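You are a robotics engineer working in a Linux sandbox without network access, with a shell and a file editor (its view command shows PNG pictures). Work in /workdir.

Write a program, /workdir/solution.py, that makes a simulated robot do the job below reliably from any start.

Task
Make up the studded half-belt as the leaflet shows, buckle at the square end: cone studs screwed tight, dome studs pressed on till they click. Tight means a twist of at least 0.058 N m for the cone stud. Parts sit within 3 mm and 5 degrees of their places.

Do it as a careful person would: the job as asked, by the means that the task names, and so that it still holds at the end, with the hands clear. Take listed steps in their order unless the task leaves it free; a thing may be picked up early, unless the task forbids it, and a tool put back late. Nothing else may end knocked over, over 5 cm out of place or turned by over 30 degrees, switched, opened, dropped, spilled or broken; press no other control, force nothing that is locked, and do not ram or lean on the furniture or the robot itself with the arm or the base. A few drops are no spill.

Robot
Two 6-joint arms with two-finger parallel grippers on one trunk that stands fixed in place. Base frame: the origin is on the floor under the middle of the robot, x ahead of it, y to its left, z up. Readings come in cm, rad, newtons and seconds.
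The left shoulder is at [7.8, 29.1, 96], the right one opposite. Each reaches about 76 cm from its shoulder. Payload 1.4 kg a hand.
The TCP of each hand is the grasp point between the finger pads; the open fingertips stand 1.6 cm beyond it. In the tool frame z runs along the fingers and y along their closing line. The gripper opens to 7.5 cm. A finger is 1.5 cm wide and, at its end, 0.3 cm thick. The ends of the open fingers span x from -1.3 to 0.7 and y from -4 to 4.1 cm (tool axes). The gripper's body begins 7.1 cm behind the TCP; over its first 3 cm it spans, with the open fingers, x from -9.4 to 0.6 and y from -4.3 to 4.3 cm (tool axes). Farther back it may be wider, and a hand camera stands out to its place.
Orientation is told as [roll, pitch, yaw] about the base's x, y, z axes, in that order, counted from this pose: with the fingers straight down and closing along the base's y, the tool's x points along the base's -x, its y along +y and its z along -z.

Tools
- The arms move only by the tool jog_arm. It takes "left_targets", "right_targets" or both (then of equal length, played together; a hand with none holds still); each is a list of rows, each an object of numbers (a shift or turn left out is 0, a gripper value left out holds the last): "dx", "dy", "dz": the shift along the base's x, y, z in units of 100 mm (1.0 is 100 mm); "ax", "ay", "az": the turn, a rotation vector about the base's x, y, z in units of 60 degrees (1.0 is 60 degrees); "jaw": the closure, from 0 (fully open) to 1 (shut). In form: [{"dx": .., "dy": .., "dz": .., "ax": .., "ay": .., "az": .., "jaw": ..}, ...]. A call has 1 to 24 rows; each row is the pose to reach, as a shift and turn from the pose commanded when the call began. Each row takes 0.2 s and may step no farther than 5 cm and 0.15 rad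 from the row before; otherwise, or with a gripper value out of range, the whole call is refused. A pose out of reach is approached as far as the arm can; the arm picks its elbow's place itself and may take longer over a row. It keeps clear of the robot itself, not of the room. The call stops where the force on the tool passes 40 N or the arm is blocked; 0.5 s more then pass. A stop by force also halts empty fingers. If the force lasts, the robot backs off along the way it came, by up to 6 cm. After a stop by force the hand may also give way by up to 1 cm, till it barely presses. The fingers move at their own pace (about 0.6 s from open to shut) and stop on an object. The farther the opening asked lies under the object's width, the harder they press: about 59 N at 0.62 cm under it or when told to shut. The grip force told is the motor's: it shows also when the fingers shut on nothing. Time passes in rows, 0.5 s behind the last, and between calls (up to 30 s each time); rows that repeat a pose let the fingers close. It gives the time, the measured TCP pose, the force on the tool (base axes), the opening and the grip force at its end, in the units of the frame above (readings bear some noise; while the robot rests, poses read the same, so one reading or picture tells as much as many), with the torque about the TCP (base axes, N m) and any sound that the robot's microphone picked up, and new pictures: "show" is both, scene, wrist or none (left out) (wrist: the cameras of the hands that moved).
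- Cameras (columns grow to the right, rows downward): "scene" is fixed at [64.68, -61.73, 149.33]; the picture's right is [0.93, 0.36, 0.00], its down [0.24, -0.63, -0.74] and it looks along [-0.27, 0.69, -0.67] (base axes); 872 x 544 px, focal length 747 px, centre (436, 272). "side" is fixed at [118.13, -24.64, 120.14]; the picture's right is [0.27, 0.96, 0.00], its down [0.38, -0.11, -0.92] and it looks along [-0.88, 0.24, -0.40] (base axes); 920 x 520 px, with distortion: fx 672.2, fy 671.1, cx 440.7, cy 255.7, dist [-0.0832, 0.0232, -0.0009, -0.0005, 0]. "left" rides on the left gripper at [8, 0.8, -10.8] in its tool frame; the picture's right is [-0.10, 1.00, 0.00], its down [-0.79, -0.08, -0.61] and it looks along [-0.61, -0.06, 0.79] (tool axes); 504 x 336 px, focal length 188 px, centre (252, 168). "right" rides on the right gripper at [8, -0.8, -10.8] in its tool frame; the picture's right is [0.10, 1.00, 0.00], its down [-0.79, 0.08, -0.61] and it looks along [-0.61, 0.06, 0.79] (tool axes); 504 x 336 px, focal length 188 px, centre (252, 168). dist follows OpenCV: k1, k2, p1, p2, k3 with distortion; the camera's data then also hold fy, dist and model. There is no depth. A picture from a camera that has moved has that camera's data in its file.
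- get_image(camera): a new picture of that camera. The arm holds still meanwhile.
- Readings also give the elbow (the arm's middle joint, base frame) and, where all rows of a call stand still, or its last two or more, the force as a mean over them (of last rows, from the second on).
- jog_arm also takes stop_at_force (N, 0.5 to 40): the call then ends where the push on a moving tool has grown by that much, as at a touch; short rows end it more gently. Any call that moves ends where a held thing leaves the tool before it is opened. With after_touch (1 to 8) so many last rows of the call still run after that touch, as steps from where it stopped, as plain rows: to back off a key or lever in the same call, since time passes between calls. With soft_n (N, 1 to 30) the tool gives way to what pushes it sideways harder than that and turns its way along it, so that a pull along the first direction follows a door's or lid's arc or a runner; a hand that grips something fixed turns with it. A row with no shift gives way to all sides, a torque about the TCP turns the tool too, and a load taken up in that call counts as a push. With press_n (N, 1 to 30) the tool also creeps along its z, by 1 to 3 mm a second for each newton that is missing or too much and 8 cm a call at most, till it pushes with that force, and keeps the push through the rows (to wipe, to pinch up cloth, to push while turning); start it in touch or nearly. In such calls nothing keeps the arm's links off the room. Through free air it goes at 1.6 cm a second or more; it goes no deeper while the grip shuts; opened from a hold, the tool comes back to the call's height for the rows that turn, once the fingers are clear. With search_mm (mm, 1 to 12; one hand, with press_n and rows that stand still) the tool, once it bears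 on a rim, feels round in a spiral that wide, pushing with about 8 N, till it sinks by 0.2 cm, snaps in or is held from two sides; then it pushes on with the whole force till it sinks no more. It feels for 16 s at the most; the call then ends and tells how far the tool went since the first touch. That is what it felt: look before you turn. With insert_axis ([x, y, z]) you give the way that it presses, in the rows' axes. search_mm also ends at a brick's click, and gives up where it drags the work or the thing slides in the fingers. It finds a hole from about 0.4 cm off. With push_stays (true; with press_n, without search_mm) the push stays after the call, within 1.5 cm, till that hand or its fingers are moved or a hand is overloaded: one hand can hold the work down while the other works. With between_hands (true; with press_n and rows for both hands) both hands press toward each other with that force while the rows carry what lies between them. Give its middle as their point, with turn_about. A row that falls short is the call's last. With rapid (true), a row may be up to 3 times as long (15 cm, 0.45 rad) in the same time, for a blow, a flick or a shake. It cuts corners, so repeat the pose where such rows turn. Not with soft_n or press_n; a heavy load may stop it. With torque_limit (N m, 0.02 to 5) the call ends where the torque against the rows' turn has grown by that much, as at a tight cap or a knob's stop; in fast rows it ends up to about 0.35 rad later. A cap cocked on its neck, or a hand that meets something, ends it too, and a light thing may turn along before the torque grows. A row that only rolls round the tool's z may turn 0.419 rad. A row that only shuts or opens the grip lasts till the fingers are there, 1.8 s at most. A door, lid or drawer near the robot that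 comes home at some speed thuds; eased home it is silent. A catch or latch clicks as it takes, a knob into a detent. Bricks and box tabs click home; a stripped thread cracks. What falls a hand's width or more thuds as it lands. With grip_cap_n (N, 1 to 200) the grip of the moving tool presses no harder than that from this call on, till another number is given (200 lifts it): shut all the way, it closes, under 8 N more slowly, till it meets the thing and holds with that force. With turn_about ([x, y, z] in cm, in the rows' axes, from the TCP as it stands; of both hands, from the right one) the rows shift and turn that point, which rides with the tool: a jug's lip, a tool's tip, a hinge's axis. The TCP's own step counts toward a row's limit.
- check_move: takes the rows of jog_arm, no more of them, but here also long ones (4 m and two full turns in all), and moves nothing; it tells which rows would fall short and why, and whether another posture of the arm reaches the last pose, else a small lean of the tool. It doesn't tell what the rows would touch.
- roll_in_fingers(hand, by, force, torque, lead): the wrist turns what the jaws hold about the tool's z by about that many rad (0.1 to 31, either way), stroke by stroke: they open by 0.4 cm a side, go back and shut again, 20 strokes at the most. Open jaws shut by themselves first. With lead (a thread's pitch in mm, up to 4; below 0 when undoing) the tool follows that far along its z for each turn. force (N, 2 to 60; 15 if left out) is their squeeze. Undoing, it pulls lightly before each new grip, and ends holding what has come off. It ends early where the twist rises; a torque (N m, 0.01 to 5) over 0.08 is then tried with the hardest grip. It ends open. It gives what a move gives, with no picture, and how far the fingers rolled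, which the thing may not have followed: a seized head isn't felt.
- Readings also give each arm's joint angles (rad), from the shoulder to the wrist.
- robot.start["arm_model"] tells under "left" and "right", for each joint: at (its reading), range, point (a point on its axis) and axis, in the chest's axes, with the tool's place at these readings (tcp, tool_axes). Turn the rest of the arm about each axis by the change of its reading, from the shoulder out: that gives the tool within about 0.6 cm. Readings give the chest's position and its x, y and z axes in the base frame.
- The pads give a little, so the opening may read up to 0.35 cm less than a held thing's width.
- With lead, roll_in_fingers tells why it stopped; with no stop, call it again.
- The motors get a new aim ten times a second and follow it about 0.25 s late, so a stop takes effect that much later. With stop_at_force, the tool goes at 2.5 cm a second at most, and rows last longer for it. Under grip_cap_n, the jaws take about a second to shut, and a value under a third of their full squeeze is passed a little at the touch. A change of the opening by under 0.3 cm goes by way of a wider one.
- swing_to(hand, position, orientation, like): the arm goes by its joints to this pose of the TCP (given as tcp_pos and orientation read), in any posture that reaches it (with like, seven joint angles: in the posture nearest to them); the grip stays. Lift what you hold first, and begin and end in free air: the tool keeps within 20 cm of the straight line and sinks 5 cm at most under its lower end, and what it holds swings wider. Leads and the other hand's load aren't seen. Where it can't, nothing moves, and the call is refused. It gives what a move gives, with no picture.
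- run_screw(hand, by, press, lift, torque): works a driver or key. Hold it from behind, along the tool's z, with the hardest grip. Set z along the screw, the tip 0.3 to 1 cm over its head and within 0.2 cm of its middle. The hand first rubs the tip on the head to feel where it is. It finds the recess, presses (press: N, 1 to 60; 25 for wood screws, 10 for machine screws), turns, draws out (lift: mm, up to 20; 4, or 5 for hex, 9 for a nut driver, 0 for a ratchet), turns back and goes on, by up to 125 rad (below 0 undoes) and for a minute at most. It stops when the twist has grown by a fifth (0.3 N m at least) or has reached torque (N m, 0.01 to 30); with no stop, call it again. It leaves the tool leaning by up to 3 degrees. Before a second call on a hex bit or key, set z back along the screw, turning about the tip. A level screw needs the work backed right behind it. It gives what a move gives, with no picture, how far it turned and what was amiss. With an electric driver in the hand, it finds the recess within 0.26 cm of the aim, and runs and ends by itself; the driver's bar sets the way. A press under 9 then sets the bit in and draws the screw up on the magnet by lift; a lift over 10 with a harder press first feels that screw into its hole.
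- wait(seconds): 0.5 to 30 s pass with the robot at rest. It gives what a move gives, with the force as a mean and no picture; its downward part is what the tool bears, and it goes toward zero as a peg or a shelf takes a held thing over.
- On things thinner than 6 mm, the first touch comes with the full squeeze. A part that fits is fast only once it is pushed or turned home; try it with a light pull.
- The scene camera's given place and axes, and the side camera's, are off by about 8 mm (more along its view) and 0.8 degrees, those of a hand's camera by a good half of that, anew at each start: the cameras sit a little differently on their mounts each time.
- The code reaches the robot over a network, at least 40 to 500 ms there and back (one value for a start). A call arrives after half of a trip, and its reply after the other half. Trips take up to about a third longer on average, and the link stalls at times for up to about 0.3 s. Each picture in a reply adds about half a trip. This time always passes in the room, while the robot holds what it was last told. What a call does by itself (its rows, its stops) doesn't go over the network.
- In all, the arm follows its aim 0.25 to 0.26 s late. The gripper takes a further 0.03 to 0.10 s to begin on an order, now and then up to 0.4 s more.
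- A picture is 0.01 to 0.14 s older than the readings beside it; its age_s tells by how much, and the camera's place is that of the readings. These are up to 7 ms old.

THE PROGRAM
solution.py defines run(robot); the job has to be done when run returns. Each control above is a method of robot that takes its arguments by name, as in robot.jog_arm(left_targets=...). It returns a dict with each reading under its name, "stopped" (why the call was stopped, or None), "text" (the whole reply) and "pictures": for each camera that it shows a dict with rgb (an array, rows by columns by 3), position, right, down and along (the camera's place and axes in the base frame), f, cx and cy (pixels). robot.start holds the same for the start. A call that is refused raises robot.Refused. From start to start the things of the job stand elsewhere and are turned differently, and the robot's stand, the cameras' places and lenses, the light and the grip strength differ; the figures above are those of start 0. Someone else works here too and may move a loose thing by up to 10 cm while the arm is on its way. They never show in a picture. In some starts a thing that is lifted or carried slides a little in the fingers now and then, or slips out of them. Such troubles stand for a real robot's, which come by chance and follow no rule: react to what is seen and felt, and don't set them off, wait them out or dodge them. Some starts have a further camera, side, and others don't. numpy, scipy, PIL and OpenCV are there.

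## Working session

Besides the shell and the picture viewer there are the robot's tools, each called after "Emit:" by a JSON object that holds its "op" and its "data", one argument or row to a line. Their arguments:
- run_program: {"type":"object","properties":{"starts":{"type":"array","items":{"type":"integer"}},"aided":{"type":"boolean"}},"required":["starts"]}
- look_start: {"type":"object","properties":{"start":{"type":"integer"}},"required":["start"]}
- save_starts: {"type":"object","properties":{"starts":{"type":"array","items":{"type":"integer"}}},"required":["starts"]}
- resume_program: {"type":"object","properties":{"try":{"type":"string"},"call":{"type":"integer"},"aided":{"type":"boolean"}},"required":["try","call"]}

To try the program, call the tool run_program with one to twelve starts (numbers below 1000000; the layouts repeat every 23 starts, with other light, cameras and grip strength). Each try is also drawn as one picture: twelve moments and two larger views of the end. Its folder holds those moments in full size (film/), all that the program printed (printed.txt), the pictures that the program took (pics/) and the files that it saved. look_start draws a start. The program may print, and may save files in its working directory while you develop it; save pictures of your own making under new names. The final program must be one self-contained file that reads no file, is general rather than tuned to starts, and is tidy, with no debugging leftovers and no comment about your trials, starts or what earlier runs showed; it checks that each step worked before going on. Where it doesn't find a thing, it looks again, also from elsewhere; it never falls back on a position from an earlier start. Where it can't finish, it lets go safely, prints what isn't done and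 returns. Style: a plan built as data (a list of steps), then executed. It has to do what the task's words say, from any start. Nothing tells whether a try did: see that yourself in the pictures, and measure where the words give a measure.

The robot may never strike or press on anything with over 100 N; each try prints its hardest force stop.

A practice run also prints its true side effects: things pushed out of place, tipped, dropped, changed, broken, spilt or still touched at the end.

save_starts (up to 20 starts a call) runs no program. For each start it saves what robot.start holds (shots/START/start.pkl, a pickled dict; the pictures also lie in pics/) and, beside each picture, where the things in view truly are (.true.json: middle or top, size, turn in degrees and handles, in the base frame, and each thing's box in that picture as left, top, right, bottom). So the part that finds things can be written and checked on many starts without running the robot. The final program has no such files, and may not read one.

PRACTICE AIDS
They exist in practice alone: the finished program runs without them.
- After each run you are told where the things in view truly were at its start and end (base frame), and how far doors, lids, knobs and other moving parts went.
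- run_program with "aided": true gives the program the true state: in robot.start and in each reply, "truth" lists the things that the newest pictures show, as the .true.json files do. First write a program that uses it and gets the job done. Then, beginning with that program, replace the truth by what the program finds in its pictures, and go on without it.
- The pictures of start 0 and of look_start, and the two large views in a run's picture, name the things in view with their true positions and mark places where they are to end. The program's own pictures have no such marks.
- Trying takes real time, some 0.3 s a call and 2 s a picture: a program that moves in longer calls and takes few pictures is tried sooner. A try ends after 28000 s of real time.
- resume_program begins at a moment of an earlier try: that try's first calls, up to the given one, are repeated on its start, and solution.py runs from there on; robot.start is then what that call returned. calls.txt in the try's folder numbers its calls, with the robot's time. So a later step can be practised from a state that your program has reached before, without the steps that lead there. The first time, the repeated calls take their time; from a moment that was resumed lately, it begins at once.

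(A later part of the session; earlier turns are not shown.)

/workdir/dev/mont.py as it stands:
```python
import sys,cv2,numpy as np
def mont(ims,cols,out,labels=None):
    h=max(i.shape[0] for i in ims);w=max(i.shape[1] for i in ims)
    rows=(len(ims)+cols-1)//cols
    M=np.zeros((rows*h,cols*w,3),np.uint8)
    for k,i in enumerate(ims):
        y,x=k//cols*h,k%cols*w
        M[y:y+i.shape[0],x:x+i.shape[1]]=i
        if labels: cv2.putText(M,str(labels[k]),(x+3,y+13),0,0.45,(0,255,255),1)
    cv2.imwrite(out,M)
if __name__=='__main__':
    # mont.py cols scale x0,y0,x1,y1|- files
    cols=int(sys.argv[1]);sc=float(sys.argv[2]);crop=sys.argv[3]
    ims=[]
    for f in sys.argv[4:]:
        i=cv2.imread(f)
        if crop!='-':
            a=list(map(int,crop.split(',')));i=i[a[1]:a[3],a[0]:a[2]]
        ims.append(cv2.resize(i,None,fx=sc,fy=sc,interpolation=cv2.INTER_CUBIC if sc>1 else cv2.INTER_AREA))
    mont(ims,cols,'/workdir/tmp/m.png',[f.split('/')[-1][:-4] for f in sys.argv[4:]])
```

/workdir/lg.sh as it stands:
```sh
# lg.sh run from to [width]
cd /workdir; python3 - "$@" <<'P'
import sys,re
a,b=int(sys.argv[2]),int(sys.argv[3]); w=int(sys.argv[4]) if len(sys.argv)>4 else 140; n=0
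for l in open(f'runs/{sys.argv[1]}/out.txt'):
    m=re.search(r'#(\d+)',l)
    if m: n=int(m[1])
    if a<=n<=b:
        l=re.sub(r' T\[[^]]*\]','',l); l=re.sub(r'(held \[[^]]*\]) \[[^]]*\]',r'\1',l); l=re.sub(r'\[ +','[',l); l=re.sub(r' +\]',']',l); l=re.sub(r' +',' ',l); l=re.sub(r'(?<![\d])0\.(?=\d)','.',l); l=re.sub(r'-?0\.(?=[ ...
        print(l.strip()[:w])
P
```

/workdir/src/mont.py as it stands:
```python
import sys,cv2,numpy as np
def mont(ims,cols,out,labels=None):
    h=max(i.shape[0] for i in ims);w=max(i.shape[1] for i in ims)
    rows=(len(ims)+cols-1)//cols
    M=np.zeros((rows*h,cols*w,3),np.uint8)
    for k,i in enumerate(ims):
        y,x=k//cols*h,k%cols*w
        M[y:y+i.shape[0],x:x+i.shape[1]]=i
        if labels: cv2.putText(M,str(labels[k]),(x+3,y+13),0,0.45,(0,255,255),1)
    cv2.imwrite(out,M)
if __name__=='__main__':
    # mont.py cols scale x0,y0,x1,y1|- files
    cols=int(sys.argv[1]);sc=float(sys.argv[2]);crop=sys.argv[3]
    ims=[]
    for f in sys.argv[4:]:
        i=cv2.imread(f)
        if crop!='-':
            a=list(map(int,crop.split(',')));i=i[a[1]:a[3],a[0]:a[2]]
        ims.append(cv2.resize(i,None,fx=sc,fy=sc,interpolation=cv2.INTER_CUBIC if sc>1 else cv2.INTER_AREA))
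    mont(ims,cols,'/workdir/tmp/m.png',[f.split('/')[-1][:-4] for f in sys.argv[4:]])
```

```bash
cd /workdir/src; cat cell.py grasp.py
```

```text
from arm import *

# ---------------------------------------------------------------- the bench and what is on it

WORK_AREA = (-38, -19, 0), (23, 15, 1)


class Bench:
    """Keeps track of the arms and of all things by the cameras."""

    def __init__(self, robot):
        self.robot, self.arms = robot, [Arm(robot, "left"), Arm(robot, "right")]
        self.mat, self.strap = Thing("mat"), Thing("backing strap")
        self.things, self.scene = [self.mat, self.strap], None
        self.strap.cov = flat(0.3, 1, self.strap)

    def in_sight(self):
        return self.things + [thing for arm in self.arms for thing in [arm.tool] + arm.fingers]

    def standing(self):
        return [thing for thing in self.things if all(thing is not arm.held for arm in self.arms)]

    def picture(self, camera):
        return self.robot.get_image(camera=camera)["pictures"][camera]

    def bare(self, points):
        """Whether the scene camera shows nothing but the bench's top at some points."""
        seen = sample(self.scene.colour, self.scene.project(points))[:, :2] - USUAL_GREY[:2]
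        return np.mean(norm(seen - BENCH[:2]) < 0.25) > 0.9 and (np.clip(points, *WORK_AREA) == points).all()

    def loose(self, kind):
        return [thing for thing in self.things if thing.kind == kind and thing not in self.strap.riders]

    def make_way(self, working=None):
        for arm in self.arms:
            if arm is not working:
                arm.park()

    def survey(self, astray=()):
        """Looks over the bench with the scene camera; forgets what is no longer where it was and finds what is missing."""
        self.make_way()
        picture = self.picture("scene")
        pose = self.scene or find_mat(picture)
        if pose is None:
            raise Trouble("the mat is not to be seen")
        if self.scene is None:
            base = pose @ camera_pose(picture).inverse()
            for arm in self.arms:
                arm.base = Pose(base.inverse().p, rot(-base.yaw * UP)).inverse()
                arm.take(arm.reply)
        self.scene = view = View(picture, pose, self.things)
        for thing in [self.strap] + [thing for thing in self.things[2:] if thing not in self.strap.riders]:
            if not any(track(view, thing, flat(*reach, thing)) for reach in ((0.05, 0.3), (0.7, 4), (2.5, 12))):
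                self.forget(thing)
        find_kit(view, astray)
        self.things = view.things

    def forget(self, thing):
        if thing in self.things[2:]:
            self.things.remove(thing)
            self.strap.riders = [rider for rider in self.strap.riders if rider is not thing]

    def calibrate(self, arm):
        """Learns where the arm's camera sits and how far off its readings are, from a few looks at the mat."""
        shots, heading, distance = [], arm.heading(self.mat.p), norm(arm.root[:2])
        short = max(10, distance - 39)
        for height, swing, pitch, roll, opening in ((19, 0, -5, 0, 7.5), (15, 35, -12, 10, 4.5), (15, -35, 0, -10, 2.5)):
            axes = tool_axes(heading + swing * DEG, (pitch + 1.2 * short) * DEG, roll * DEG)
            arm.travel(Pose(rot(heading * UP) @ [-short, 0, height], axes), opening, 13, show="wrist")
            shots.append(arm.reply)
        hands = [hand_things(Pose(), reply[arm.name + "_grip_width"], arm.mount) for reply in shots]
        views = [View(reply["pictures"][arm.name], arm.mount, hand[2:]) for reply, hand in zip(shots, hands)]
        fingers, arm.mount.riders = [finger for view in views for finger in view.things], views
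        mount = Unknown(arm.mount, spread((0.3, 0.3, 0.5), 0.45, arm.mount.R))
        align(views, fingers, mount)
        refine(views, fingers, [mount])
        arm.mount.riders = []
        arm.camera.move_to(arm.tool @ arm.mount)
        for reply in shots:
            arm.take(reply)
            self.look(arm)

    def measure_load(self, arm, view):
        """Measures how the held part sits. How far off a small part is shows badly, so that is kept unless it has slid."""
        thing, before = arm.held, arm.held.shifted()
        for wide in (1, 4):
            if track(view, thing, spread(np.array([0.2, 0.04, 0.2]) * wide, np.array([1.5, 2, 1.5]) * wide, arm.tool.R), 0.55):
                break
        sight = (thing.p - view.p) / norm(thing.p - view.p)
        if thing.kind in ROUND and norm(np.cross(thing.p - before.p, sight)) < 0.1:
            thing.move_to(thing.shifted((before.p - thing.p) @ sight * sight))

    def look(self, arm):
        """Measures the hand, its load and the things around in a picture of the hand's camera."""
        picture = arm.reply.get("pictures", {}).get(arm.name) or self.picture(arm.name)
        view, standing = View(picture, arm.camera, self.in_sight()), self.standing()
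        view.hidden[int(view.centre[1] + 0.27 * view.f):] = 1
        arm.camera.riders = [view]
        hand = Unknown(arm.tool, 2 * arm.doubt())
        loose = [Unknown(thing, thing.cov) for thing in standing if thing.cov.any()]
        unsure = [u for u in loose if np.trace(u.cov[:3, :3]) > 0.25 ** 2]
        sure = [thing for thing in standing if all(thing not in u.pose.family() for u in unsure)]
        if arm.held:
            self.measure_load(arm, view)
        locate(view, sure, hand, 10 if np.trace(hand.cov) > 1 else 3)
        for unknown in unsure:
            align([view], unknown.pose.family(), unknown)
        refine([view], standing, [hand] + loose)
        arm.camera.riders = []
        located = matching(standing) > 0.45
        for unknown in loose:
            if located and matching(unknown.pose.family()) > 0.4 and unknown.pose not in self.strap.riders:
                unknown.pose.cov = unknown.cov + flat(0.02, 0.1, unknown.pose)
            else:
                unknown.step(-unknown.x)
        if not located:
            arm.take(arm.reply)
            raise Trouble("the hand's camera does not show what it should")
        arm.learn(hand.cov)
        return view

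    def expect(self, arm, thing, shift=0.0, turn=0.0):
        """Looks for a thing that may have slid by about so many cm and turned by so many degrees."""
        mover = self.strap if thing in self.strap.riders else thing
        mover.cov = mover.cov + flat(shift, turn, mover)
        view = self.look(arm)
        if matching(thing.family()) < 0.42 and sum(member.shown for member in thing.family()) > 8 * len(thing.family()):
            raise Trouble(f"the {thing.kind} is not where it should be", thing)
        return view

    def hooked(self, arm, seat):
        """Whether the backing strap has come up with the held part."""
        lying, cov = self.strap.shifted(), self.strap.cov
        self.strap.cov = spread((0.2, 0.2, 0.3), (3, 2, 1))
        try:
            self.look(arm)
            return self.strap.at(seat.p)[2] > seat.p[2] + 0.2
        finally:
            self.strap.move_to(lying)
            self.strap.cov = cov

    def choose(self, kind, near):
        """The nearest loose part of a kind. If none is known, the hands' cameras search the bench."""
        for arm, x, y in itertools.product(self.arms, (-16, 16), (-12, 10)):
            spot = Pose([x, y, 16], tool_axes(arm.heading([x, y, 0]), 10 * DEG))
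            spot = spot.shifted(spot.R[:, 0] * [1, 1, 0] * max(4, norm((spot.p - arm.root)[:2]) - 48))
            if not self.loose(kind) and arm.solve(spot)[1] > 1:
                self.make_way(arm)
                arm.travel(spot, FULL_OPENING, show="wrist")
                view = self.look(arm)
                known = len(view.things)
                find_kit(view, [kind])
                self.things += view.things[known:]
        if not self.loose(kind):
            raise Trouble(f"no {kind} is to be found")
        return min(self.loose(kind), key=lambda thing: norm(thing.p - near))

    def fix(self, thing, seat):
        """Notes that a part now rides on the backing strap."""
        thing.move_to(self.strap @ seat)
        thing.cov = flat(0.03, 0.3, thing)
        self.strap.riders.append(thing)

    def seated(self, kind, seat):
        return next((thing for thing in self.strap.riders if thing.kind == kind and norm(thing.p - self.strap.at(seat.p)) < 1), None)

    def check_seat(self, arm, thing, seat, within=0.28):
        """Makes sure that a part lies where it belongs on the backing strap."""
        thing.move_to(self.strap @ seat)
        view = self.expect(arm, self.strap, 0.2, 1)
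        found = track(view, thing, spread((0.04, 0.04, 0.25), 0 if thing.kind in ROUND else (2, 2, 0.5)))
        say('    seat', thing.kind, thing.match, thing.p - self.strap.at(seat.p), thing.tilt / DEG, 'strap', self.strap.p, self.strap.yaw / DEG)
        if not found or norm(thing.p - self.strap.at(seat.p)) > within or thing.tilt > 4 * DEG:
            raise Trouble(f"the {thing.kind} does not sit in its place", thing)
        thing.move_to(self.strap @ seat)
from cell import *

# ---------------------------------------------------------------- choosing a hand and a grip

# Of each part: its width, the height of its sides, how far down them the fingertips may reach, and where along it
PINCH = {"buckle tab": (3.62, 0.6, (0.8, 0.53), (-1.2,)), "ring tab": (3.62, 0.6, (0.8, 0.53), (-0.7,)),
         "filler strip": (3.68, 0.6, (0.8, 0.53), (0.0, -0.8, -4.1)), "face strap": (4.0, 0.35, (0.65, 0.3), (0.0, -1.5)),
         "rosette washer": (2.55, 0.29, (0.55, 0.25), (0.0,)), "cone stud": (1.37, 0.75, (0.6,), (0.0,)),
         "dome stud": (1.53, 0.63, (0.48,), (0.0,))}
PAD_OUTLINE = trace([(0.7, 0, -1.3), (0.66, 0, FINGERTIP), (-0.49, 0, FINGERTIP), (-2.8, 0, -1.3)], 0.02)[0]
Carry = namedtuple("Carry", "cost arm grip start end")


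class Grip(Pose):
    """The tool's pose in the frame of a part that lies between its fingertips, depth cm from their leading corner."""

    def __init__(self, point, width, depth, pitch, roll=0, yaw=0, cost=0.0):
        pad = PAD_OUTLINE @ tool_axes(0, pitch * DEG).T
        tip = pad[pad[:, 2] < pad[:, 2].min() + depth]
        pinch = np.array([(tip[:, 0].min() + tip[:, 0].max()) / 2, 0, tip[:, 2].max()]) @ tool_axes(0, pitch * DEG)
        axes = tool_axes(yaw * DEG, pitch * DEG, roll * DEG)
        super().__init__(point - axes @ pinch, axes)
        self.point, self.width, self.opening = np.array(point, float), width, width + 1.2
        self.cost = cost + ((pitch - 10) / 25) ** 2 + max(0, pitch - 46) / 2


class Scoop(Grip):
    """The farthest reaching way to take the filler: the hand lies on its side, one finger under the part's edge."""

    def __init__(self, pitch, roll, yaw, along):
        self.inward = rot(yaw * DEG * UP)[:, 1] * np.sign(roll)
        self.span, self.slope = np.ptp(SHAPES["filler strip"].solids[0].corners @ self.inward), (90 - abs(roll)) * DEG
        middle = 1.1 * (np.sin(self.slope) * self.inward + np.cos(self.slope) * UP)
        point = middle - self.span / 2 * self.inward + along * np.cross(UP, self.inward)
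        super().__init__(point, 0.6, 1.2, pitch, roll, yaw, 20 * self.slope ** 2 + 0.2 * self.span)
        self.opening = 2.2

    def raised(self, angle):
        """The part's pose when its near edge is raised by an angle."""
        return Pose().turned(angle * np.cross(UP, self.inward), self.span / 2 * self.inward)


@functools.cache
def grips(kind, scoops=False):
    """The ways to hold a part, the best first."""
    width, height, depths, places = PINCH[kind]
    slants = [(0, depth, 8 * (depths[0] - depth)) for depth in depths]
    if kind not in ROUND:
        slants += [(roll, max(depths[0], 0.33 + width / 2 * abs(roll) * DEG), 1 + (roll / 8) ** 2)
                   for roll in (-18, -14, -11, -6, 6, 11, 14, 18)]
    ways = itertools.product(slants, range(-30, 51, 4), (0, 180) if kind in WIRES else (0,), places)
    found = [Grip([along, 0, height], width, depth, pitch, roll, yaw, cost + abs(along - places[0]))
             for (roll, depth, cost), pitch, yaw, along in ways]
    if scoops and kind == "filler strip":
        found += [Scoop(*way) for way in itertools.product(range(-20, 41, 10), (-60, -54, 54, 60), (0, 90), (-0.4, 0, 0.4))]
    return sorted(found, key=lambda grip: grip.cost)


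def strain(arm, pose):
    """What it costs an arm to work at a pose; endless where it cannot."""
    q, spare = arm.solve(pose)
    return np.inf if spare < 0.4 else 2 * max(0, 2.5 - spare) ** 2 + 0.2 * q[5] ** 2 + 0.2 * (q[4] - np.pi / 2) ** 2


class Site:
    """A place where a part is taken or left."""

    def __init__(self, bench, thing, pose):
        count = 24 if thing.kind in ROUND else 1 if thing.kind in WIRES else 2
        self.poses = [pose @ Pose(R=rot(2 * np.pi * i / count * UP)) for i in range(count)]
        self.near = [other for other in bench.things if other is not thing and other.distance(pose.p) < 20]
        self.skin, self.known = np.vstack([other.at(other.shape.skin()) for other in self.near + [bench.mat]]), {}

    def gap(self, parts):
        corners = np.vstack([part.corners for part in parts])
        skin = self.skin[((self.skin > corners.min(0) - 1.2) & (self.skin < corners.max(0) + 1.2)).all(1)]
        return min([part.distance(skin).min() for part in parts if len(skin)] + [corners[:, 2].min()]
                   + [thing.distance(corners).min() for thing in self.near])

    def crowding(self, arm, pose, grip):
        """What it costs that the hand comes close to the bench or to things."""
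        hand, camera, *fingers = hand_things(pose, grip.width, arm.mount) + hand_things(pose, grip.opening, arm.mount)[2:]
        if (body := self.gap([hand, camera])) < 0.3 or self.gap(fingers) < 0.01:
            return np.inf
        beside = self.gap([Thing(finger.kind, finger.shifted(0.4 * UP)) for finger in fingers])
        return 8 * max(0, 1 - body / 1.2) ** 2 + 8 * max(0, 1 - beside / 0.45) ** 2

    def stance(self, arm, grip):
        """The cost and the one among the part's alike poses at which an arm best holds it here with a grip."""
        if (arm, grip) not in self.known:
            lift = (REST_TOP - self.poses[0].p[2]) * UP * isinstance(grip, Scoop)
            tools, best = [pose.shifted(lift) @ grip for pose in self.poses], (np.inf, None)
            for cost, i in sorted((strain(arm, tool), i) for i, tool in enumerate(tools)):
                if cost < best[0] and (cost := cost + self.crowding(arm, tools[i], grip)) < best[0]:
                    best = (cost, self.poses[i])
            self.known[arm, grip] = best
        return self.known[arm, grip]


def plan_carry(bench, source, target, ways, limit=np.inf):
    """The easiest way to take a part from one site to another, if there is one that costs under a limit."""
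    best = None
    for grip, arm in itertools.product(ways, bench.arms):
        if grip.cost < limit and (cost := grip.cost + source.stance(arm, grip)[0]) < limit:
            if (cost := cost + target.stance(arm, grip)[0]) < limit:
                limit, best = cost, Carry(cost, arm, grip, source.stance(arm, grip)[1], target.stance(arm, grip)[1])
    return best


def free_spots(bench, thing, near, yaws):
    """Poses at which a part would lie on the bare bench with room around it, the nearest to a point first."""
    low, high = (pick(thing.local(thing.corners), 0) for pick in (np.min, np.max))
    outline = np.stack(np.meshgrid(*(np.linspace(low[i] - 1.0, high[i] + 1.0, int(high[i] - low[i]) + 4) for i in (0, 1)), [0.2]), -1).reshape(-1, 3)
    grid = np.array(list(itertools.product(range(-30, 31, 2), range(-26, 21, 2), [0])))
    grid = grid[bench.arms[0].base.local(grid)[:, 0] > 30]
    for point, yaw in itertools.product(grid[np.argsort(norm(grid - near))], yaws):
        spot = Pose(point, rot(yaw * UP))
        if bench.bare(spot.at(outline)) and all(other.distance(spot.at(outline)).min() > 0.2
                                                for other in bench.things if other is not thing):
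            yield spot


def plan_relay(bench, thing, source, target, limit):
    """A way to take a part to a free spot from which it is easily taken on, if both cost under a limit."""
    best, between = None, np.mean([arm.root for arm in bench.arms], 0) * 0.2
    for spot in itertools.islice(free_spots(bench, thing, between, np.arange(8) * np.pi / 4), 0, 60, 3):
        site = Site(bench, thing, spot)
        first = plan_carry(bench, source, site, grips(thing.kind, True), limit)
        onward = first and plan_carry(bench, target, site, grips(thing.kind), limit - first.cost)
        if onward:
            limit, best = first.cost + onward.cost, first
    return best


def plan_strokes(bench, arm, thing, centre):
    """Tool poses, clockwise about an upright stud, for the longest easy stroke."""
    site, best = Site(bench, thing, Pose(centre)), (0, None, None)
    yaws = arm.heading(centre) + np.arange(100, -101, -10) * DEG
    for pitch in range(14, 51, 6):
        grip = Grip([0, 0, 0.7], PINCH[thing.kind][0], 0.55, pitch)
        tools = [Pose(centre, rot(yaw * UP)) @ grip for yaw in yaws]
        easy = [strain(arm, tool) < 4 and site.crowding(arm, tool, grip) < 2 for tool in tools]
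        for fine, run in itertools.groupby(zip(easy, yaws), lambda pair: pair[0]):
            run = [yaw for _, yaw in run]
            if fine and len(run) - 1.5 * grip.cost > best[0]:
                best = (len(run) - 1.5 * grip.cost, grip, run)
    return best
```

```bash
cd /workdir/src; cat skills.py job.py harness.py xlib.py xw.py ld.py
```

```text
from grasp import *

# ---------------------------------------------------------------- handling the parts

OUTER_HOLES = {"buckle tab": 2.1, "ring tab": 2.1, "filler strip": 3.4, "face strap": 11.2}
CARRY_GRIP, FULL_GRIP = 25, 200  # N
SEATED_TWIST, TIGHT_TWIST = 0.05, 0.11  # N m; the second is well over the 0.058 asked for
THREAD_PITCH = 0.08


def holes(kind):
    return np.outer([-1, 1], [OUTER_HOLES.get(kind, 0), 0, 0])


def misfit(thing, goal):
    """How far each outer hole of a part is from where a goal pose has it."""
    return thing.at(holes(thing.kind)) - goal.at(holes(thing.kind))


def close_in(bench, arm, thing, grip, shift=0.0):
    """Brings the open fingers to a grip on a thing, by sight."""
    bench.make_way(arm)
    arm.travel((thing @ grip).shifted(shift + 2.5 * UP), grip.opening, show="wrist")
    bench.expect(arm, thing, 0.3, 2)
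    for attempt in range(3):
        arm.settle((thing @ grip).shifted(shift), (0.2, 0.2, 0.1))
        bench.expect(arm, thing, 0.1, 1)
        off = arm.tool.at(FINGERTIP * UP) - (thing @ grip).at(FINGERTIP * UP) - shift
        if norm(off / [0.25, 0.25, 0.13]) < 1 + 0.2 * attempt:
            return
    if norm(off) > 0.35:
        raise Trouble(f"the fingers did not get to the {thing.kind}")


def take_up(bench, thing, carry):
    arm, grip, scoop = carry.arm, carry.grip, isinstance(carry.grip, Scoop)
    thing.move_to(carry.start)
    close_in(bench, arm, thing, grip, -1.5 * thing.R @ grip.inward if scoop else 0.0)
    if scoop:
        arm.slide((thing @ grip).p - arm.tool.p, 0.4)
        arm.slide(0.7 * ((thing @ grip).p - arm.tool.p))
        arm.along(edge_arc(arm, thing, grip, 0, grip.slope - 0.8 / grip.span))
        thing.move_to(thing @ grip.raised(grip.slope))
    arm.set_jaws(0, CARRY_GRIP)
    if abs(arm.opening - grip.width + 0.1) > 0.35:
        arm.set_jaws(grip.opening)
        raise Trouble(f"the fingers did not close on the {thing.kind}")
    middle = thing.at([grip.point[0], 0, PINCH[thing.kind][1] / 2])
    thing.move_to(thing.shifted(-arm.tool.local(middle)[1] * arm.tool.R[:, 1]))
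    arm.hold(thing, carry)
    arm.slide(1.2 * UP, 0.5)


def edge_arc(arm, lying, scoop, first, last):
    """Tool poses that follow a part's near edge while it tilts about its far edge from one angle to another."""
    edge = [(lying @ scoop.raised(angle)).at(-scoop.span / 2 * scoop.inward) for angle in np.linspace(first, last, 7)]
    return [arm.tool.shifted(point - edge[0]) for point in edge[1:]]


def set_down(bench, carry):
    """Lays the held part on a free spot of the bench or on its rest."""
    arm, grip, scoop = carry.arm, carry.grip, isinstance(carry.grip, Scoop)
    landing = carry.end @ grip.raised(grip.slope) if scoop else carry.end
    arm.travel(arm.placing(landing).shifted(2.5 * UP), show="wrist")
    bench.look(arm)
    goal = arm.placing(landing)
    height = min(arm.lowest(goal), arm.lowest(goal, [arm.held]) - carry.end.p[2])
    arm.approach(goal.shifted((0.7 - height) * UP))
    arm.lower(goal.shifted((0.03 - height) * UP))
    thing = arm.release()
    thing.move_to(carry.end)
    thing.cov = flat(0.4, 3, thing)
    arm.set_jaws(grip.opening)
    if scoop:
        arm.along(edge_arc(arm, thing, grip, grip.slope - 0.8 / grip.span, np.arcsin(REST_TOP / grip.span)))
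        arm.slide(-2 * thing.R @ grip.inward, 0.4)
    arm.slide(3 * UP, show="wrist")
    bench.expect(arm, thing)


def line_up(bench, arm, place):
    """Steers the held part to a pose in the backing strap's frame."""
    thing = arm.held
    for attempt in range(6):
        arm.settle(arm.placing(bench.strap @ place), (0.08, 0.08, 0.3))
        bench.expect(arm, bench.strap)
        if norm(misfit(thing, bench.strap @ place) / [0.08, 0.08, 0.35]).max() < 1 + 0.15 * attempt:
            return
    raise Trouble(f"the {thing.kind} could not be lined up")


def thread_on(bench, arm, seat):
    """Lowers the held part over its posts as far as the fingers let it go."""
    thing = arm.held
    top = max(top for x, top in zip(POSTS, POST_TOPS) if abs(x - seat.p[0]) < OUTER_HOLES.get(thing.kind, 0) + 1)
    above = seat.shifted((top + 0.35 - seat.p[2]) * UP)
    lookouts = [above.shifted([0, y, 0.8]) for y in ((5, 0) if thing.kind == "face strap" else (0,))]
    for offset in (0, 0, 0.12, -0.12, 0.25, -0.25):
        for lookout in lookouts:
            arm.travel(arm.placing(bench.strap @ lookout), clear=3.2 if thing.kind == "face strap" else 4.8, show="wrist")
            bench.expect(arm, bench.strap, 0.1, 0.5)
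        aside = offset * rot(bearing(bench.strap.local(arm.camera.p) - seat.p) * UP)[:, 0]
        line_up(bench, arm, above.shifted(aside))
        goal = arm.placing(bench.strap @ seat.shifted(aside))
        arm.clicked = False
        ahead = arm.lower(goal.shifted(max(0, seat.p[2] + 0.1 - arm.lowest(goal, arm.fingers)) * UP))
        bench.expect(arm, bench.strap, 0.1, 0.5)
        sunk = top - thing.at(holes(thing.kind))[:, 2].max()
        say('    sunk', sunk, 'ahead', ahead, *misfit(thing, bench.strap @ seat), st(arm))
        if arm.clicked or sunk > (0.14 if "stud" in thing.kind else 0.22):
            return
        arm.slide((0.6 + ahead) * UP, 0.3)
        if thing.kind == "cone stud" and bench.hooked(arm, seat):
            return arm.lower(goal)
    raise Trouble(f"the {thing.kind} would not go over its posts")


def press_home(arm):
    """Presses the held dome stud down till it clicks."""
    for _ in range(9):
        if arm.clicked:
            arm.slide(-0.2 * UP)
            return
        arm.slide(-0.2 * UP)
    arm.slide(3 * UP, 0.5)
    raise Trouble("the dome stud did not click")


def start_thread(arm):
    """Gives the held cone stud a first turn, so that it stays on its post."""
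    poses = [arm.tool.turned(-angle * DEG * UP, arm.held.p) for angle in range(6, 61, 6)]
    arm.along(list(itertools.takewhile(lambda pose: arm.solve(pose)[1] > 0.8, poses)))


def put_on(bench, kind, seat):
    """Fetches a part and puts it on its posts; gives the part."""
    thing = bench.choose(kind, bench.strap.at(seat.p))
    for _ in range(3):
        source, target = Site(bench, thing, thing), Site(bench, thing, (bench.strap @ seat).shifted(1.15 * UP))
        carry = plan_carry(bench, source, target, grips(kind))
        limit = carry.cost - 2 if carry else 40
        relay = limit > 4 and plan_relay(bench, thing, source, target, limit)
        if not relay:
            break
        take_up(bench, thing, relay)
        set_down(bench, relay)
    if relay or not carry:
        raise Trouble(f"no hand can take the {kind} to its place")
    arm, seat = carry.arm, bench.strap.inverse() @ carry.end.shifted(-1.15 * UP)
    take_up(bench, thing, carry)
    thread_on(bench, arm, seat)
    if kind == "dome stud":
        press_home(arm)
    if kind == "cone stud":
        start_thread(arm)
        seat = seat.shifted(0.5 * UP)
    arm.ease_off()
    bench.fix(arm.release(), seat)
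    arm.set_jaws(carry.grip.opening)
    arm.slide(2.5 * UP, show="wrist")
    bench.check_seat(arm, thing, seat)
    return thing


def screw_tight(bench, thing, seat):
    """Turns a cone stud down stroke by stroke, pressing on it so that the belt cannot turn along."""
    plans = [(*plan_strokes(bench, arm, thing, bench.strap.at(seat.p) + 0.2 * UP), arm) for arm in bench.arms]
    _, grip, yaws, arm = max(plans, key=lambda plan: plan[0] + 2 * (norm(plan[3].tool.p - thing.p) < 8))
    if grip is None:
        raise Trouble("no hand can turn the cone stud")
    yaw = yaws[len(yaws) // 2]
    thing.move_to(Pose(thing.p, rot(yaw * UP)))
    close_in(bench, arm, thing, grip)
    lags, turned, seated = np.tile(arm.command - arm.joints, (2, 1)), 0.0, False

    def poses(angles, lift=0.0):
        height = max(thing.p[2] - THREAD_PITCH * turned / (2 * np.pi), seat.p[2] + 0.15) + lift
        return [Pose([*thing.p[:2], height], rot(angle * UP)) @ grip for angle in angles]

    for stroke in itertools.count(1):
        if turned > 9 * 2 * np.pi or stroke > 90:
            raise Trouble("the cone stud does not get tight")
        middle, half = np.mean(yaws), min(np.ptp(yaws) / 2, 27 * DEG if seated else np.inf)
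        way = np.linspace(middle + half, middle - half, int(2 * half / ((3 if seated else 15) * DEG)) + 2)
        back = np.linspace(yaw, way[0], int(abs(yaw - way[0]) / (15 * DEG)) + 2)
        arm.sweep(poses(back[1:], 0.2) + poses(back[-1:]), lags[0], grip.opening, rapid=True)
        if seated or stroke % 6 == 0:
            bench.expect(arm, bench.strap, 0.2, 1)
            arm.settle(poses(way[:1])[0], within=0.1)
        stopped = arm.sweep(poses(way, -0.5) + poses(way[-1:]), lags[1], 0, grip_cap_n=FULL_GRIP if seated else CARRY_GRIP,
                            rapid=not seated, torque_limit=TIGHT_TWIST if seated else SEATED_TWIST)
        yaw = middle + (Pose(R=rot(-middle * UP)) @ arm.tool @ grip.inverse()).yaw
        turned += way[0] - yaw
        say('    stroke', stroke, seated, stopped, (way[0] - yaw) / DEG, turned / 2 / np.pi, arm.tool.p - poses([yaw])[0].p, st(arm))
        if stopped and seated:
            break
        seated = stopped or turned > 6.6 * 2 * np.pi and not seated
    arm.set_jaws(grip.opening)
    arm.slide(3 * UP, show="wrist")
    bench.check_seat(arm, thing, seat, 0.2)
from skills import *

# ---------------------------------------------------------------- the job

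Step = namedtuple("Step", "part x z yaw screwed", defaults=(0.0, False))
ATTEMPTS = 5


def leaflet():
    """The steps in their order. x runs along the backing strap from its square end to its round end."""
    return [Step("buckle tab", -9.1, BACKING_TOP),
            Step("filler strip", 0.0, BACKING_TOP),
            Step("ring tab", 9.1, BACKING_TOP, np.pi),
            Step("face strap", 0.0, FILLER_TOP),
            *(Step("rosette washer", x, FACE_TOP) for x in (-11.2, 11.2)),
            *(Step("cone stud", x, WASHER_TOP if abs(x) > 10 else FACE_TOP, screwed=True) for x in (11.2, 7.0, -7.0, -11.2)),
            *(Step("dome stud", x, FACE_TOP) for x in (3.4, 0.0, -3.4))]


def carry_out(bench, step):
    seat = Pose([step.x, 0, step.z], rot(step.yaw * UP))
    thing = bench.seated(step.part, seat) or put_on(bench, step.part, seat)
    if step.screwed:
        screw_tight(bench, thing, seat)


def prepare(bench):
    bench.survey()
    for arm in bench.arms[::-1]:
        bench.make_way(arm)
        bench.calibrate(arm)


def empty_hands(bench):
    """Puts back whatever is still held, and lifts the open hands clear."""
    for arm in bench.arms:
        if arm.held:
            with contextlib.suppress(Trouble):
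                set_down(bench, arm.carry if isinstance(arm.carry.grip, Scoop) else arm.carry._replace(end=arm.carry.start))
        if arm.held:
            arm.lower(arm.tool.shifted(-arm.lowest(arm.tool) * UP), 0.5)
            arm.release()
        if arm.lowest(arm.tool) < 4:
            arm.set_jaws(min(arm.opening + 1.2, FULL_OPENING))
            arm.slide(4 * UP)


def persist(bench, action, kinds=()):
    """Tries an action till it works; in between, frees the hands and looks where everything is."""
    for attempt in range(ATTEMPTS):
        try:
            if attempt:
                empty_hands(bench)
                bench.survey(kinds)
            return action()
        except (Trouble, bench.robot.Refused) as trouble:
            print("Trouble:", trouble)
            bench.forget(getattr(trouble, "lost", None))
    raise Trouble("giving up")


def run(robot):
    bench, plan = Bench(robot), leaflet()
    try:
        persist(bench, lambda: prepare(bench))
        while plan:
            persist(bench, lambda: carry_out(bench, plan[0]), [plan[0].part])
            plan.pop(0)
    except Trouble:
        with contextlib.suppress(Trouble, robot.Refused):
            empty_hands(bench)
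    bench.make_way()
    print("Not done: " + ", ".join(step.part for step in plan) if plan else "The half-belt is made up.")

# ================= dev harness
import pickle, os, sys, time, traceback
np.set_printoptions(precision=2, suppress=True, linewidth=220)
_out = None
def say(*a):
    global _out
    if _out is None: _out = open('out.txt', 'w')
    __import__("builtins").print(*[round(float(x), 2) if isinstance(x, (float, np.floating)) else x for x in a], file=_out, flush=True)
def extra(r):
    return ' | '.join(l for l in r['text'].split('\n') if not l.startswith(('left_', 'right_', 'chest', 't:', 'left joints', 'right joints', 'pictures')))
class Spy:
    def __init__(s, robot, n=0):
        s._r, s.start, s.Refused, s.n, s.log, s.truth = robot, robot.start, robot.Refused, n, [], robot.start.get('truth')
    def __getattr__(s, name):
        def f(**kw):
            s.n += 1
            r = getattr(s._r, name)(**kw)
            if r.get('truth') and r.get('pictures'): s.truth = r['truth']
            s.log.append((s.n, name, kw, {k: v for k, v in r.items() if k != 'pictures'}))
            e = re.sub(r'stops so far: [^|]*(\| )?', '', extra(r))
            if e and name != 'get_image': say('   #%d' % s.n, e[:110])
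            return r
        return f
def draw(view, sc=2):
    im = cv2.resize(np.ascontiguousarray(view.rgb[..., ::-1].astype(np.uint8)), None, fx=sc, fy=sc, interpolation=cv2.INTER_CUBIC)
    e = Edges(view, view.things).search(1.5)
    for uv, w, m in zip(e.uv, e.weight, e.miss()):
        cv2.circle(im, tuple(int(round(k)) for k in (uv + .5) * sc - .5), 0, (255, 0, 0) if w < 0.3 else (0, 255, 0) if abs(m) < 0.5 else (0, 0, 255), -1)
    return im[:460] if view.size[0] < 600 else im
OFF = {'buckle tab': -1.8, 'ring tab': -1.25, 'backing strap': -0.5}
def true_frame(spy):
    if not hasattr(Spy, 'W'):
        L = pickle.load(open('/workdir/tmp/layouts.pkl', 'rb'))
        f = [t for t in spy.truth if t['name'] == 'filler strip'][0]['centre']
        i = min(L, key=lambda i: min(norm(p[:2] - f[:2]) for k, p, R in L[i]['things'] if k == 'filler strip'))
        k, p, R = L[i]['things'][0]
        Spy.W = Pose(p, rot(round(bearing(R[:, 0]) / (45 * DEG)) * 45 * DEG * UP)).inverse()
    return Spy.W
def truth(b, t):
    if not b.robot.truth: return ''
    W = true_frame(b.robot); own = Thing(t.kind).corners
    c = t.at([OFF.get(t.kind, 0), 0, (own[:, 2].max() + own[:, 2].min()) / 2])
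    m = [x for x in b.robot.truth if x['name'] == t.kind]
    if not m: return ''
    x = min(m, key=lambda x: norm(W.at(x['centre']) - c))
    return f"[true-est {W.at(x['centre']) - c} foot {x['foot_top_z'][0] - 74:.1f} tilt {x.get('tilt')} yaw {x.get('yaw')}]"
_look = Bench.look
LOOKS = []
def look(b, arm, *a, **k):
    before = arm.tool.shifted(); g0 = arm.held and arm.tool.inverse() @ arm.held; t = time.time()
    view = _look(b, arm, *a, **k)
    s = ''; LOOKS.append((b.robot.n, arm.name, arm.joints, None, before.p, before.R, arm.tool.p, arm.tool.R, arm.errors, arm.base.p, arm.base.R))
    if arm.held:
        g = arm.tool.inverse() @ arm.held
        s = f'held {g.p - g0.p} {rotvec(g.R @ g0.R.T) / DEG} m={arm.held.match or 0:.2f} {truth(b, arm.held)}'
    low = [f'{t.kind}:{t.match:.1f}' for t in b.things if t.shown > 15 and t.match < 0.3]
    say(f'  look#{b.robot.n}', arm.name[0], arm.tool.p - before.p, round(norm(rotvec(arm.tool.R @ before.R.T)) / DEG, 1), f'M{matching(b.standing()):.2f}', s, *low)
    os.makedirs('v', exist_ok=True); cv2.imwrite(f'v/{b.robot.n:03d}{arm.name[0]}.jpg', draw(view), [1, 95, cv2.IMWRITE_JPEG_SAMPLING_FACTOR, cv2.IMWRITE_JPEG_SAMPLING_FACTOR_444])
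    return view
Bench.look = look
class _P(pickle.Pickler):
    def persistent_id(s, o):
        if isinstance(o, Spy): return ('robot',)
        if isinstance(o, Shape): return ('shape', [k for k, v in SHAPES.items() if v is o][0])
        if isinstance(o, type) and globals().get(o.__name__) is o and o.__module__ == Pose.__module__: return ('class', o.__name__)
def checkpoint(b, tag=''):
    os.makedirs('ck', exist_ok=True)
    with open(f'ck/{b.robot.n}.pkl', 'wb') as f: _P(f).dump((b, getattr(Spy, 'W', None)))
def restore(path, spy):
    class U(pickle.Unpickler):
        def persistent_load(s, k): return spy if k[0] == 'robot' else SHAPES[k[1]] if k[0] == 'shape' else globals()[k[1]]
    b, W = U(open(path, 'rb')).load()
    if W is not None: Spy.W = W
    return b
def st(arm):
    r = arm.reply; n = arm.name
    return f"#{arm.robot.n} F{np.array(r[n+'_wrist_force'])} T{np.array(r[n+'_torque'])} w{r[n+'_grip_width']} g{r[n+'_grasp_force']}"
def rawtruth(b, t):
    W = true_frame(b.robot)
    m = [x for x in b.robot.truth if x['name'] == t.kind]
    return min(m, key=lambda x: norm(W.at(x['centre']) - t.p))

T0 = time.time()
def print(*a): say('!!', *a); sys.stdout.write(' '.join(map(str, a)) + '\n')
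_take_up = take_up
def take_up(b, thing, c):
    y, r, p = Rotation.from_matrix(c.grip.R @ DOWN).as_euler('ZXY') / DEG
    say(f'  take {type(c.grip).__name__} {c.arm.name} cost {c.cost:.1f} pitch {-p:.0f} roll {r:.0f} at {c.grip.point} from {thing.p} to {c.end.p} spare {c.arm.solve(c.start @ c.grip)[1]:.1f} {c.arm.solve(c.end @ c.grip)[1]:.1f}')
    _take_up(b, thing, c); say('   got', st(c.arm))
_carry_out = carry_out
def carry_out(b, step):
    say(f'== {step.part} {step.x} #{b.robot.n} t={b.robot.log[-1][3].get("t") if b.robot.log else 0} real={time.time() - T0:.0f}'); checkpoint(b)
    _carry_out(b, step)
_run = run
_Bench = Bench
def whole(robot, ck=None, steps=None):
    global leaflet, prepare
    spy = Spy(robot, ck[1] if ck else 0)
    if spy.truth and not ck: true_frame(spy)
    if steps is not None:
        plan = [leaflet()[i] for i in steps]; leaflet = lambda: plan
    if ck:
        b = restore(f'/workdir/runs/{ck[0]}/ck/{ck[1]}.pkl', spy)
        Bench.__init__ = lambda s, r: vars(s).update(vars(b)); prepare = lambda b: None
    try: _run(spy)
    except Exception: say(traceback.format_exc())
    say(f'end real={time.time() - T0:.0f}')
    pickle.dump((spy.log, LOOKS), open('log.pkl', 'wb'))
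def run(robot):
    whole(robot, globals().get('CK'), globals().get('STEPS'))
import runpy, pickle, sys, glob
import numpy as np
def load(run, n=None, src='/workdir/solution.py'):
    G = {'__name__': '<run_path>'}
    exec(compile(open(src).read(), src, 'exec'), G)
    G['say'] = lambda *a: print(*a)
    class R: start = {}; Refused = Exception
    spy = G['Spy'](R, n or 0)
    b = G['restore'](f'/workdir/runs/{run}/ck/{n}.pkl', spy) if n else None
    log, looks = pickle.load(open(f'/workdir/runs/{run}/log.pkl', 'rb'))
    return G, b, log, looks
```

```bash
cd /workdir; sh lg.sh 024_start0 125 182 200
```

```text
#125 l [-.05 -.05 -.15] .1 M.95
seat rosette washer .72 [0 -.01 .05] .0 strap [.08 -.15 0] .53
== cone stud 11.2 #125 t=224.4 real=239
take Grip left cost .7 pitch 30 roll 0 at [0 0 .75] from [8.99 -11.94 0] to [11.28 -.04 3.17] spare 7.1 2.3
#126 l [.04 .06 .09] .2 M.91
#128 l [-.01 .01 -.07] .1 M.87
got #130 F[.1 -.5 -2.2] w1.29 g20.5
#131 l [.04 .01 .04] .2 M.96 held [-.01 0 -.01] m=.70 [[-.08 -.03 -.02] foot 4.0 tilt 0 yaw -64.0]
#134 l [-.04 -.01 0] .1 M.94 held [.07 0 .1] m=.74 [[-.11 -.07 .13] foot 3.1 tilt 0 yaw -64.0]
#139 l [.04 -.12 -.02] .1 M.94 held [0 -.01 0] m=.74 [[-.07 -.11 .11] foot 3.1 tilt 0 yaw -60.0]
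#142 l [-.05 .12 -.03] .1 M.96 held [.05 0 .03] m=.71 [[-.03 -.03 .17] foot 3.1 tilt 0 yaw -60.0]
#144 l [.02 .02 .03] .1 M.94 held [-.09 0 -.05] m=.69 [[-.1 -.09 .1] foot 3.5 tilt 0 yaw -60.0]
#151 l [.06 -.02 .15] .2 M.92 held [.11 0 .1] m=.71 [[-.08 -.03 .26] foot 2.5 tilt 0 yaw -57.0]
sunk .57 ahead .62 [.11 .02 .22] [.11 .02 .22] #151 F[.8 -.8 10.8] w1.26 g22.2
#156 l [-.16 -.17 -.26] .2 M.86
seat cone stud .88 [0 0 -.02] .0 strap [.14 -.22 0] .5
#157 l [.09 .04 .06] .1 M.94
#159 l [-.03 .01 .01] .1 M.85
!! Trouble: the cone stud is not where it should be
== cone stud 11.2 #163 t=None real=324
take Grip left cost .8 pitch 30 roll 0 at [0 0 .75] from [11.25 -.07 2.5] to [11.36 -.13 3.17] spare 2.4 2.3
#165 l [-.01 .01 -.02] .2 M.96
#167 l [0 0 .02] .1 M.91
got #169 F[1. .2 -3.7] w1.29 g21.8
#170 l [.01 -.01 -.05] .2 M.69 held [.03 0 .02] m=.69 [[-.05 -.01 .06] foot 3.8 tilt 3 yaw -87.0] face strap:.3 rosette washer:.0
!! Trouble: the backing strap is not where it should be
#171 l [.03 -.02 .01] .0 M.74 held [0 0 0] m=.40 [[-.12 -.13 .07] foot 5.0 tilt 5 yaw -90.0] backing strap:.1 face strap:.3 rosette washer:.0
#177 l [-.03 -.04 -.15] .1 M.96
== cone stud 11.2 #179 t=None real=374
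take Grip left cost .7 pitch 30 roll 0 at [0 0 .75] from [11.31 -.08 2.5] to [11.31 -.13 3.17] spare 2.4 2.4
#181 l [-.01 .05 .18] .2 M.93
```

```bash
cd /workdir; sh lg.sh 024_start6 144 230 170
```

```text
#144 l [-.04 -.2 -.16] .2 M.87
seat rosette washer .73 [0 -.01 0] .0 strap [.04 .06 0] -.2
== cone stud 11.2 #144 t=305.9 real=329
take Grip right cost 1.3 pitch 38 roll 0 at [0 0 .75] from [8.03 -17.63 0] to [11.24 .02 3.17] spare 9.3 2.7
#146 r [-.14 -.25 -.05] .6 M.77 buckle tab:.0 filler strip:.1
#148 r [-.06 .04 .02] .2 M.72 buckle tab:.1 filler strip:.2
got #150 F[3.6 .6 -4.4] w1.23 g21.1
#151 r [-.04 .1 -.28] .2 M.78 held [0 0 0] m=.81 [[-.1 -.11 0] foot 3.7 tilt 2 yaw 6.0]
#153 r [.02 .01 .04] .1 M.77 held [0 0 0] m=.79 [[-.13 -.07 .07] foot 3.1 tilt 1 yaw 6.0]
#159 r [-.04 .04 .15] .2 M.75 held [0 .01 0] m=.58 [[-.09 -.08 .03] foot 2.5 tilt 0 yaw 7.0]
sunk .34 ahead .68 [0 .03 .45] [0 .03 .45] #159 F[-2.9 -1.2 11.7] w1.23 g21.6
#165 r [-.01 -.08 -.24] .4 M.88
seat cone stud .88 [-.01 0 -.03] .0 strap [.06 .13 0] -.19
#166 r [.01 .04 -.03] .1 M.79
#169 r [-.02 .03 .03] .1 M.73
stroke 1 False False 79.51 .22 [-.02 -.24 -.35] #171 F[-9.1 -6.3 -.4] w1.29 g20.5
stroke 2 False False 80.2 .44 [.12 -.08 .04] #173 F[-9.6 -7.2 -.5] w1.23 g22.0
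stroke 3 False False 79.82 .67 [-.12 .07 -.01] #175 F[5. 3.2 .1] w1.23 g21.2
stroke 4 False False 79.67 .89 [-.18 .06 -.08] #177 F[-9.8 -7.5 -.4] w1.23 g21.4
stroke 5 False False 79.93 1.11 [-.12 0 -.03] #179 F[-5.9 -3.5 -1.5] w1.29 g22.1
#181 r [-.07 -.14 -.28] .7 M.71 buckle tab:.1 filler strip:.1
stroke 6 False False 80.41 1.33 [.32 -.02 .18] #184 F[-8.4 -6. .1] w1.29 g23.0
stroke 7 False False 80.12 1.55 [.07 -.04 .13] #186 F[-7.7 -7.1 .6] w1.2 g22.8
stroke 8 False False 80.12 1.78 [.15 .09 .04] #188 F[-6.4 -6.6 .1] w1.23 g21.8
stroke 9 False False 79.8 2.0 [-.15 -.04 -.11] #190 F[-2.5 -4.3 .2] w1.23 g21.4
stroke 10 False False 79.92 2.22 [-.13 -.02 .02] #192 F[-7.3 -6.8 -.4] w1.26 g22.4
stroke 11 False False 80.34 2.44 [.18 .1 .16] #194 F[-9.1 -7.5 -.4] w1.29 g23.4
#196 r [0 .18 .28] .3 M.72 buckle tab:.3
stroke 12 False False 80.04 2.67 [0 -.05 -.03] #199 F[-4.6 -5.2 .5] w1.23 g22.8
stroke 13 False False 79.69 2.89 [-.16 -.04 -.14] #201 F[-5.2 -3.5 .4] w1.23 g20.9
stroke 14 False False 80.04 3.11 [.05 .1 .07] #203 F[-7.7 -5.7 -.9] w1.23 g22.0
stroke 15 False False 79.71 3.33 [-.1 -.14 -.09] #205 F[-1.1 -1.3 -1.3] w1.23 g20.8
stroke 16 False False 79.93 3.55 [.08 .05 -.02] #207 F[-3.5 -2.6 -.8] w1.29 g22.6
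stroke 17 False False 80.31 3.78 [-.03 .03 -.09] #209 F[4.8 3.1 -3.] w1.29 g23.2
#211 r [-.01 .01 0] .0 M.71 buckle tab:.1 filler strip:.3 cone stud:.2
stroke 18 False False 80.2 4.0 [.02 -.18 .18] #213 F[7.2 4. -2.3] w1.23 g22.7
stroke 19 False False 79.79 4.22 [.08 .05 .14] #215 F[-7.1 -4.9 -.8] w1.23 g21.2
stroke 20 False False 79.97 4.44 [-.02 .16 -.07] #217 F[6.3 3.7 -1.8] w1.23 g20.8
stroke 21 False False 79.87 4.66 [-.14 .15 -.09] #219 F[-1.1 -1.6 -2.] w1.23 g21.3
stroke 22 False False 79.83 4.89 [-.07 -.25 .04] #221 F[-5.2 -3.6 -1.5] w1.23 g20.9
stroke 23 False False 80.31 5.11 [.14 0 .17] #223 F[-6.5 -5. .6] w1.23 g21.4
#225 r [-.02 .01 .04] .1 M.71 buckle tab:.2 cone stud:.2
stroke 24 False False 79.93 5.33 [.07 -.01 0] #228 F[-6. -5.7 -.8] w1.23 g20.4
stroke 25 False False 80.17 5.55 [-.14 -.04 -.11] #230 F[-1.6 -3.2 -1.3] w2.27 g23.3
```

```bash
cd /workdir; sh lg.sh 024_start6 230 262 170; cd src; python mont.py 2 0.8 - ../runs/024_start6/v/169r.jpg ../runs/024_start6/v/181r.jpg ../runs/024_start6/v/225r.jpg ../runs/024_start0/v/159l.jpg
```

```text
stroke 25 False False 80.17 5.55 [-.14 -.04 -.11] #230 F[-1.6 -3.2 -1.3] w2.27 g23.3
stroke 26 False False 79.52 5.78 [-.06 .04 .02] #232 F[-6.4 -4.6 -1.] w1.23 g21.2
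#234 stopped in row 5 (right hand): the torque grew by the amount asked; the commanded pose is now the measured one
stroke 27 False True 24.03 5.84 [-.01 .1 -.11] #234 F[-5.7 -2.4 -.1] w1.23 g21.2
#236 r [-.14 .03 -.01] .1 M.70 cone stud:.2
stroke 28 True False 53.29 5.99 [.07 .06 .1] #239 F[3.4 .5 -2.1] w1.18 g58.5
#241 stopped in row 5 (right hand): the torque grew by the amount asked; the commanded pose is now the measured one
stroke 29 False True 22.87 6.05 [.01 .34 -.12] #241 F[-5. -2.8 .6] w1.23 g22.6
#243 r [-.06 -.01 -.12] .2 M.70 cone stud:.2
stroke 30 True False 53.91 6.2 [-.21 .12 .09] #246 F[-6.3 -3.7 -1.3] w1.18 g59.1
#248 stopped in row 4 (right hand): the torque grew by the amount asked; the commanded pose is now the measured one
stroke 31 False True 4.91 6.22 [-.34 .03 -.15] #248 F[-9.8 -3.2 .5] w1.26 g20.6
!! Trouble: the hand's camera does not show what it should
== cone stud 11.2 #254 t=None real=1021
#256 l [.06 .13 .13] .2 M.86 cone stud:.2
!! Trouble: the cone stud is not where it should be
== cone stud 11.2 #258 t=None real=1032
take Grip left cost 1.3 pitch 38 roll 0 at [0 0 .75] from [-5.53 -10.77 0] to [10.57 .91 3.17] spare 9.2 2.7
#260 l [-.05 -.01 .04] .2 M.74 filler strip:.1
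#262 l [.01 .02 -.03] .1 M.68 ring tab:.1 filler strip:.2 filler rest:.3
```

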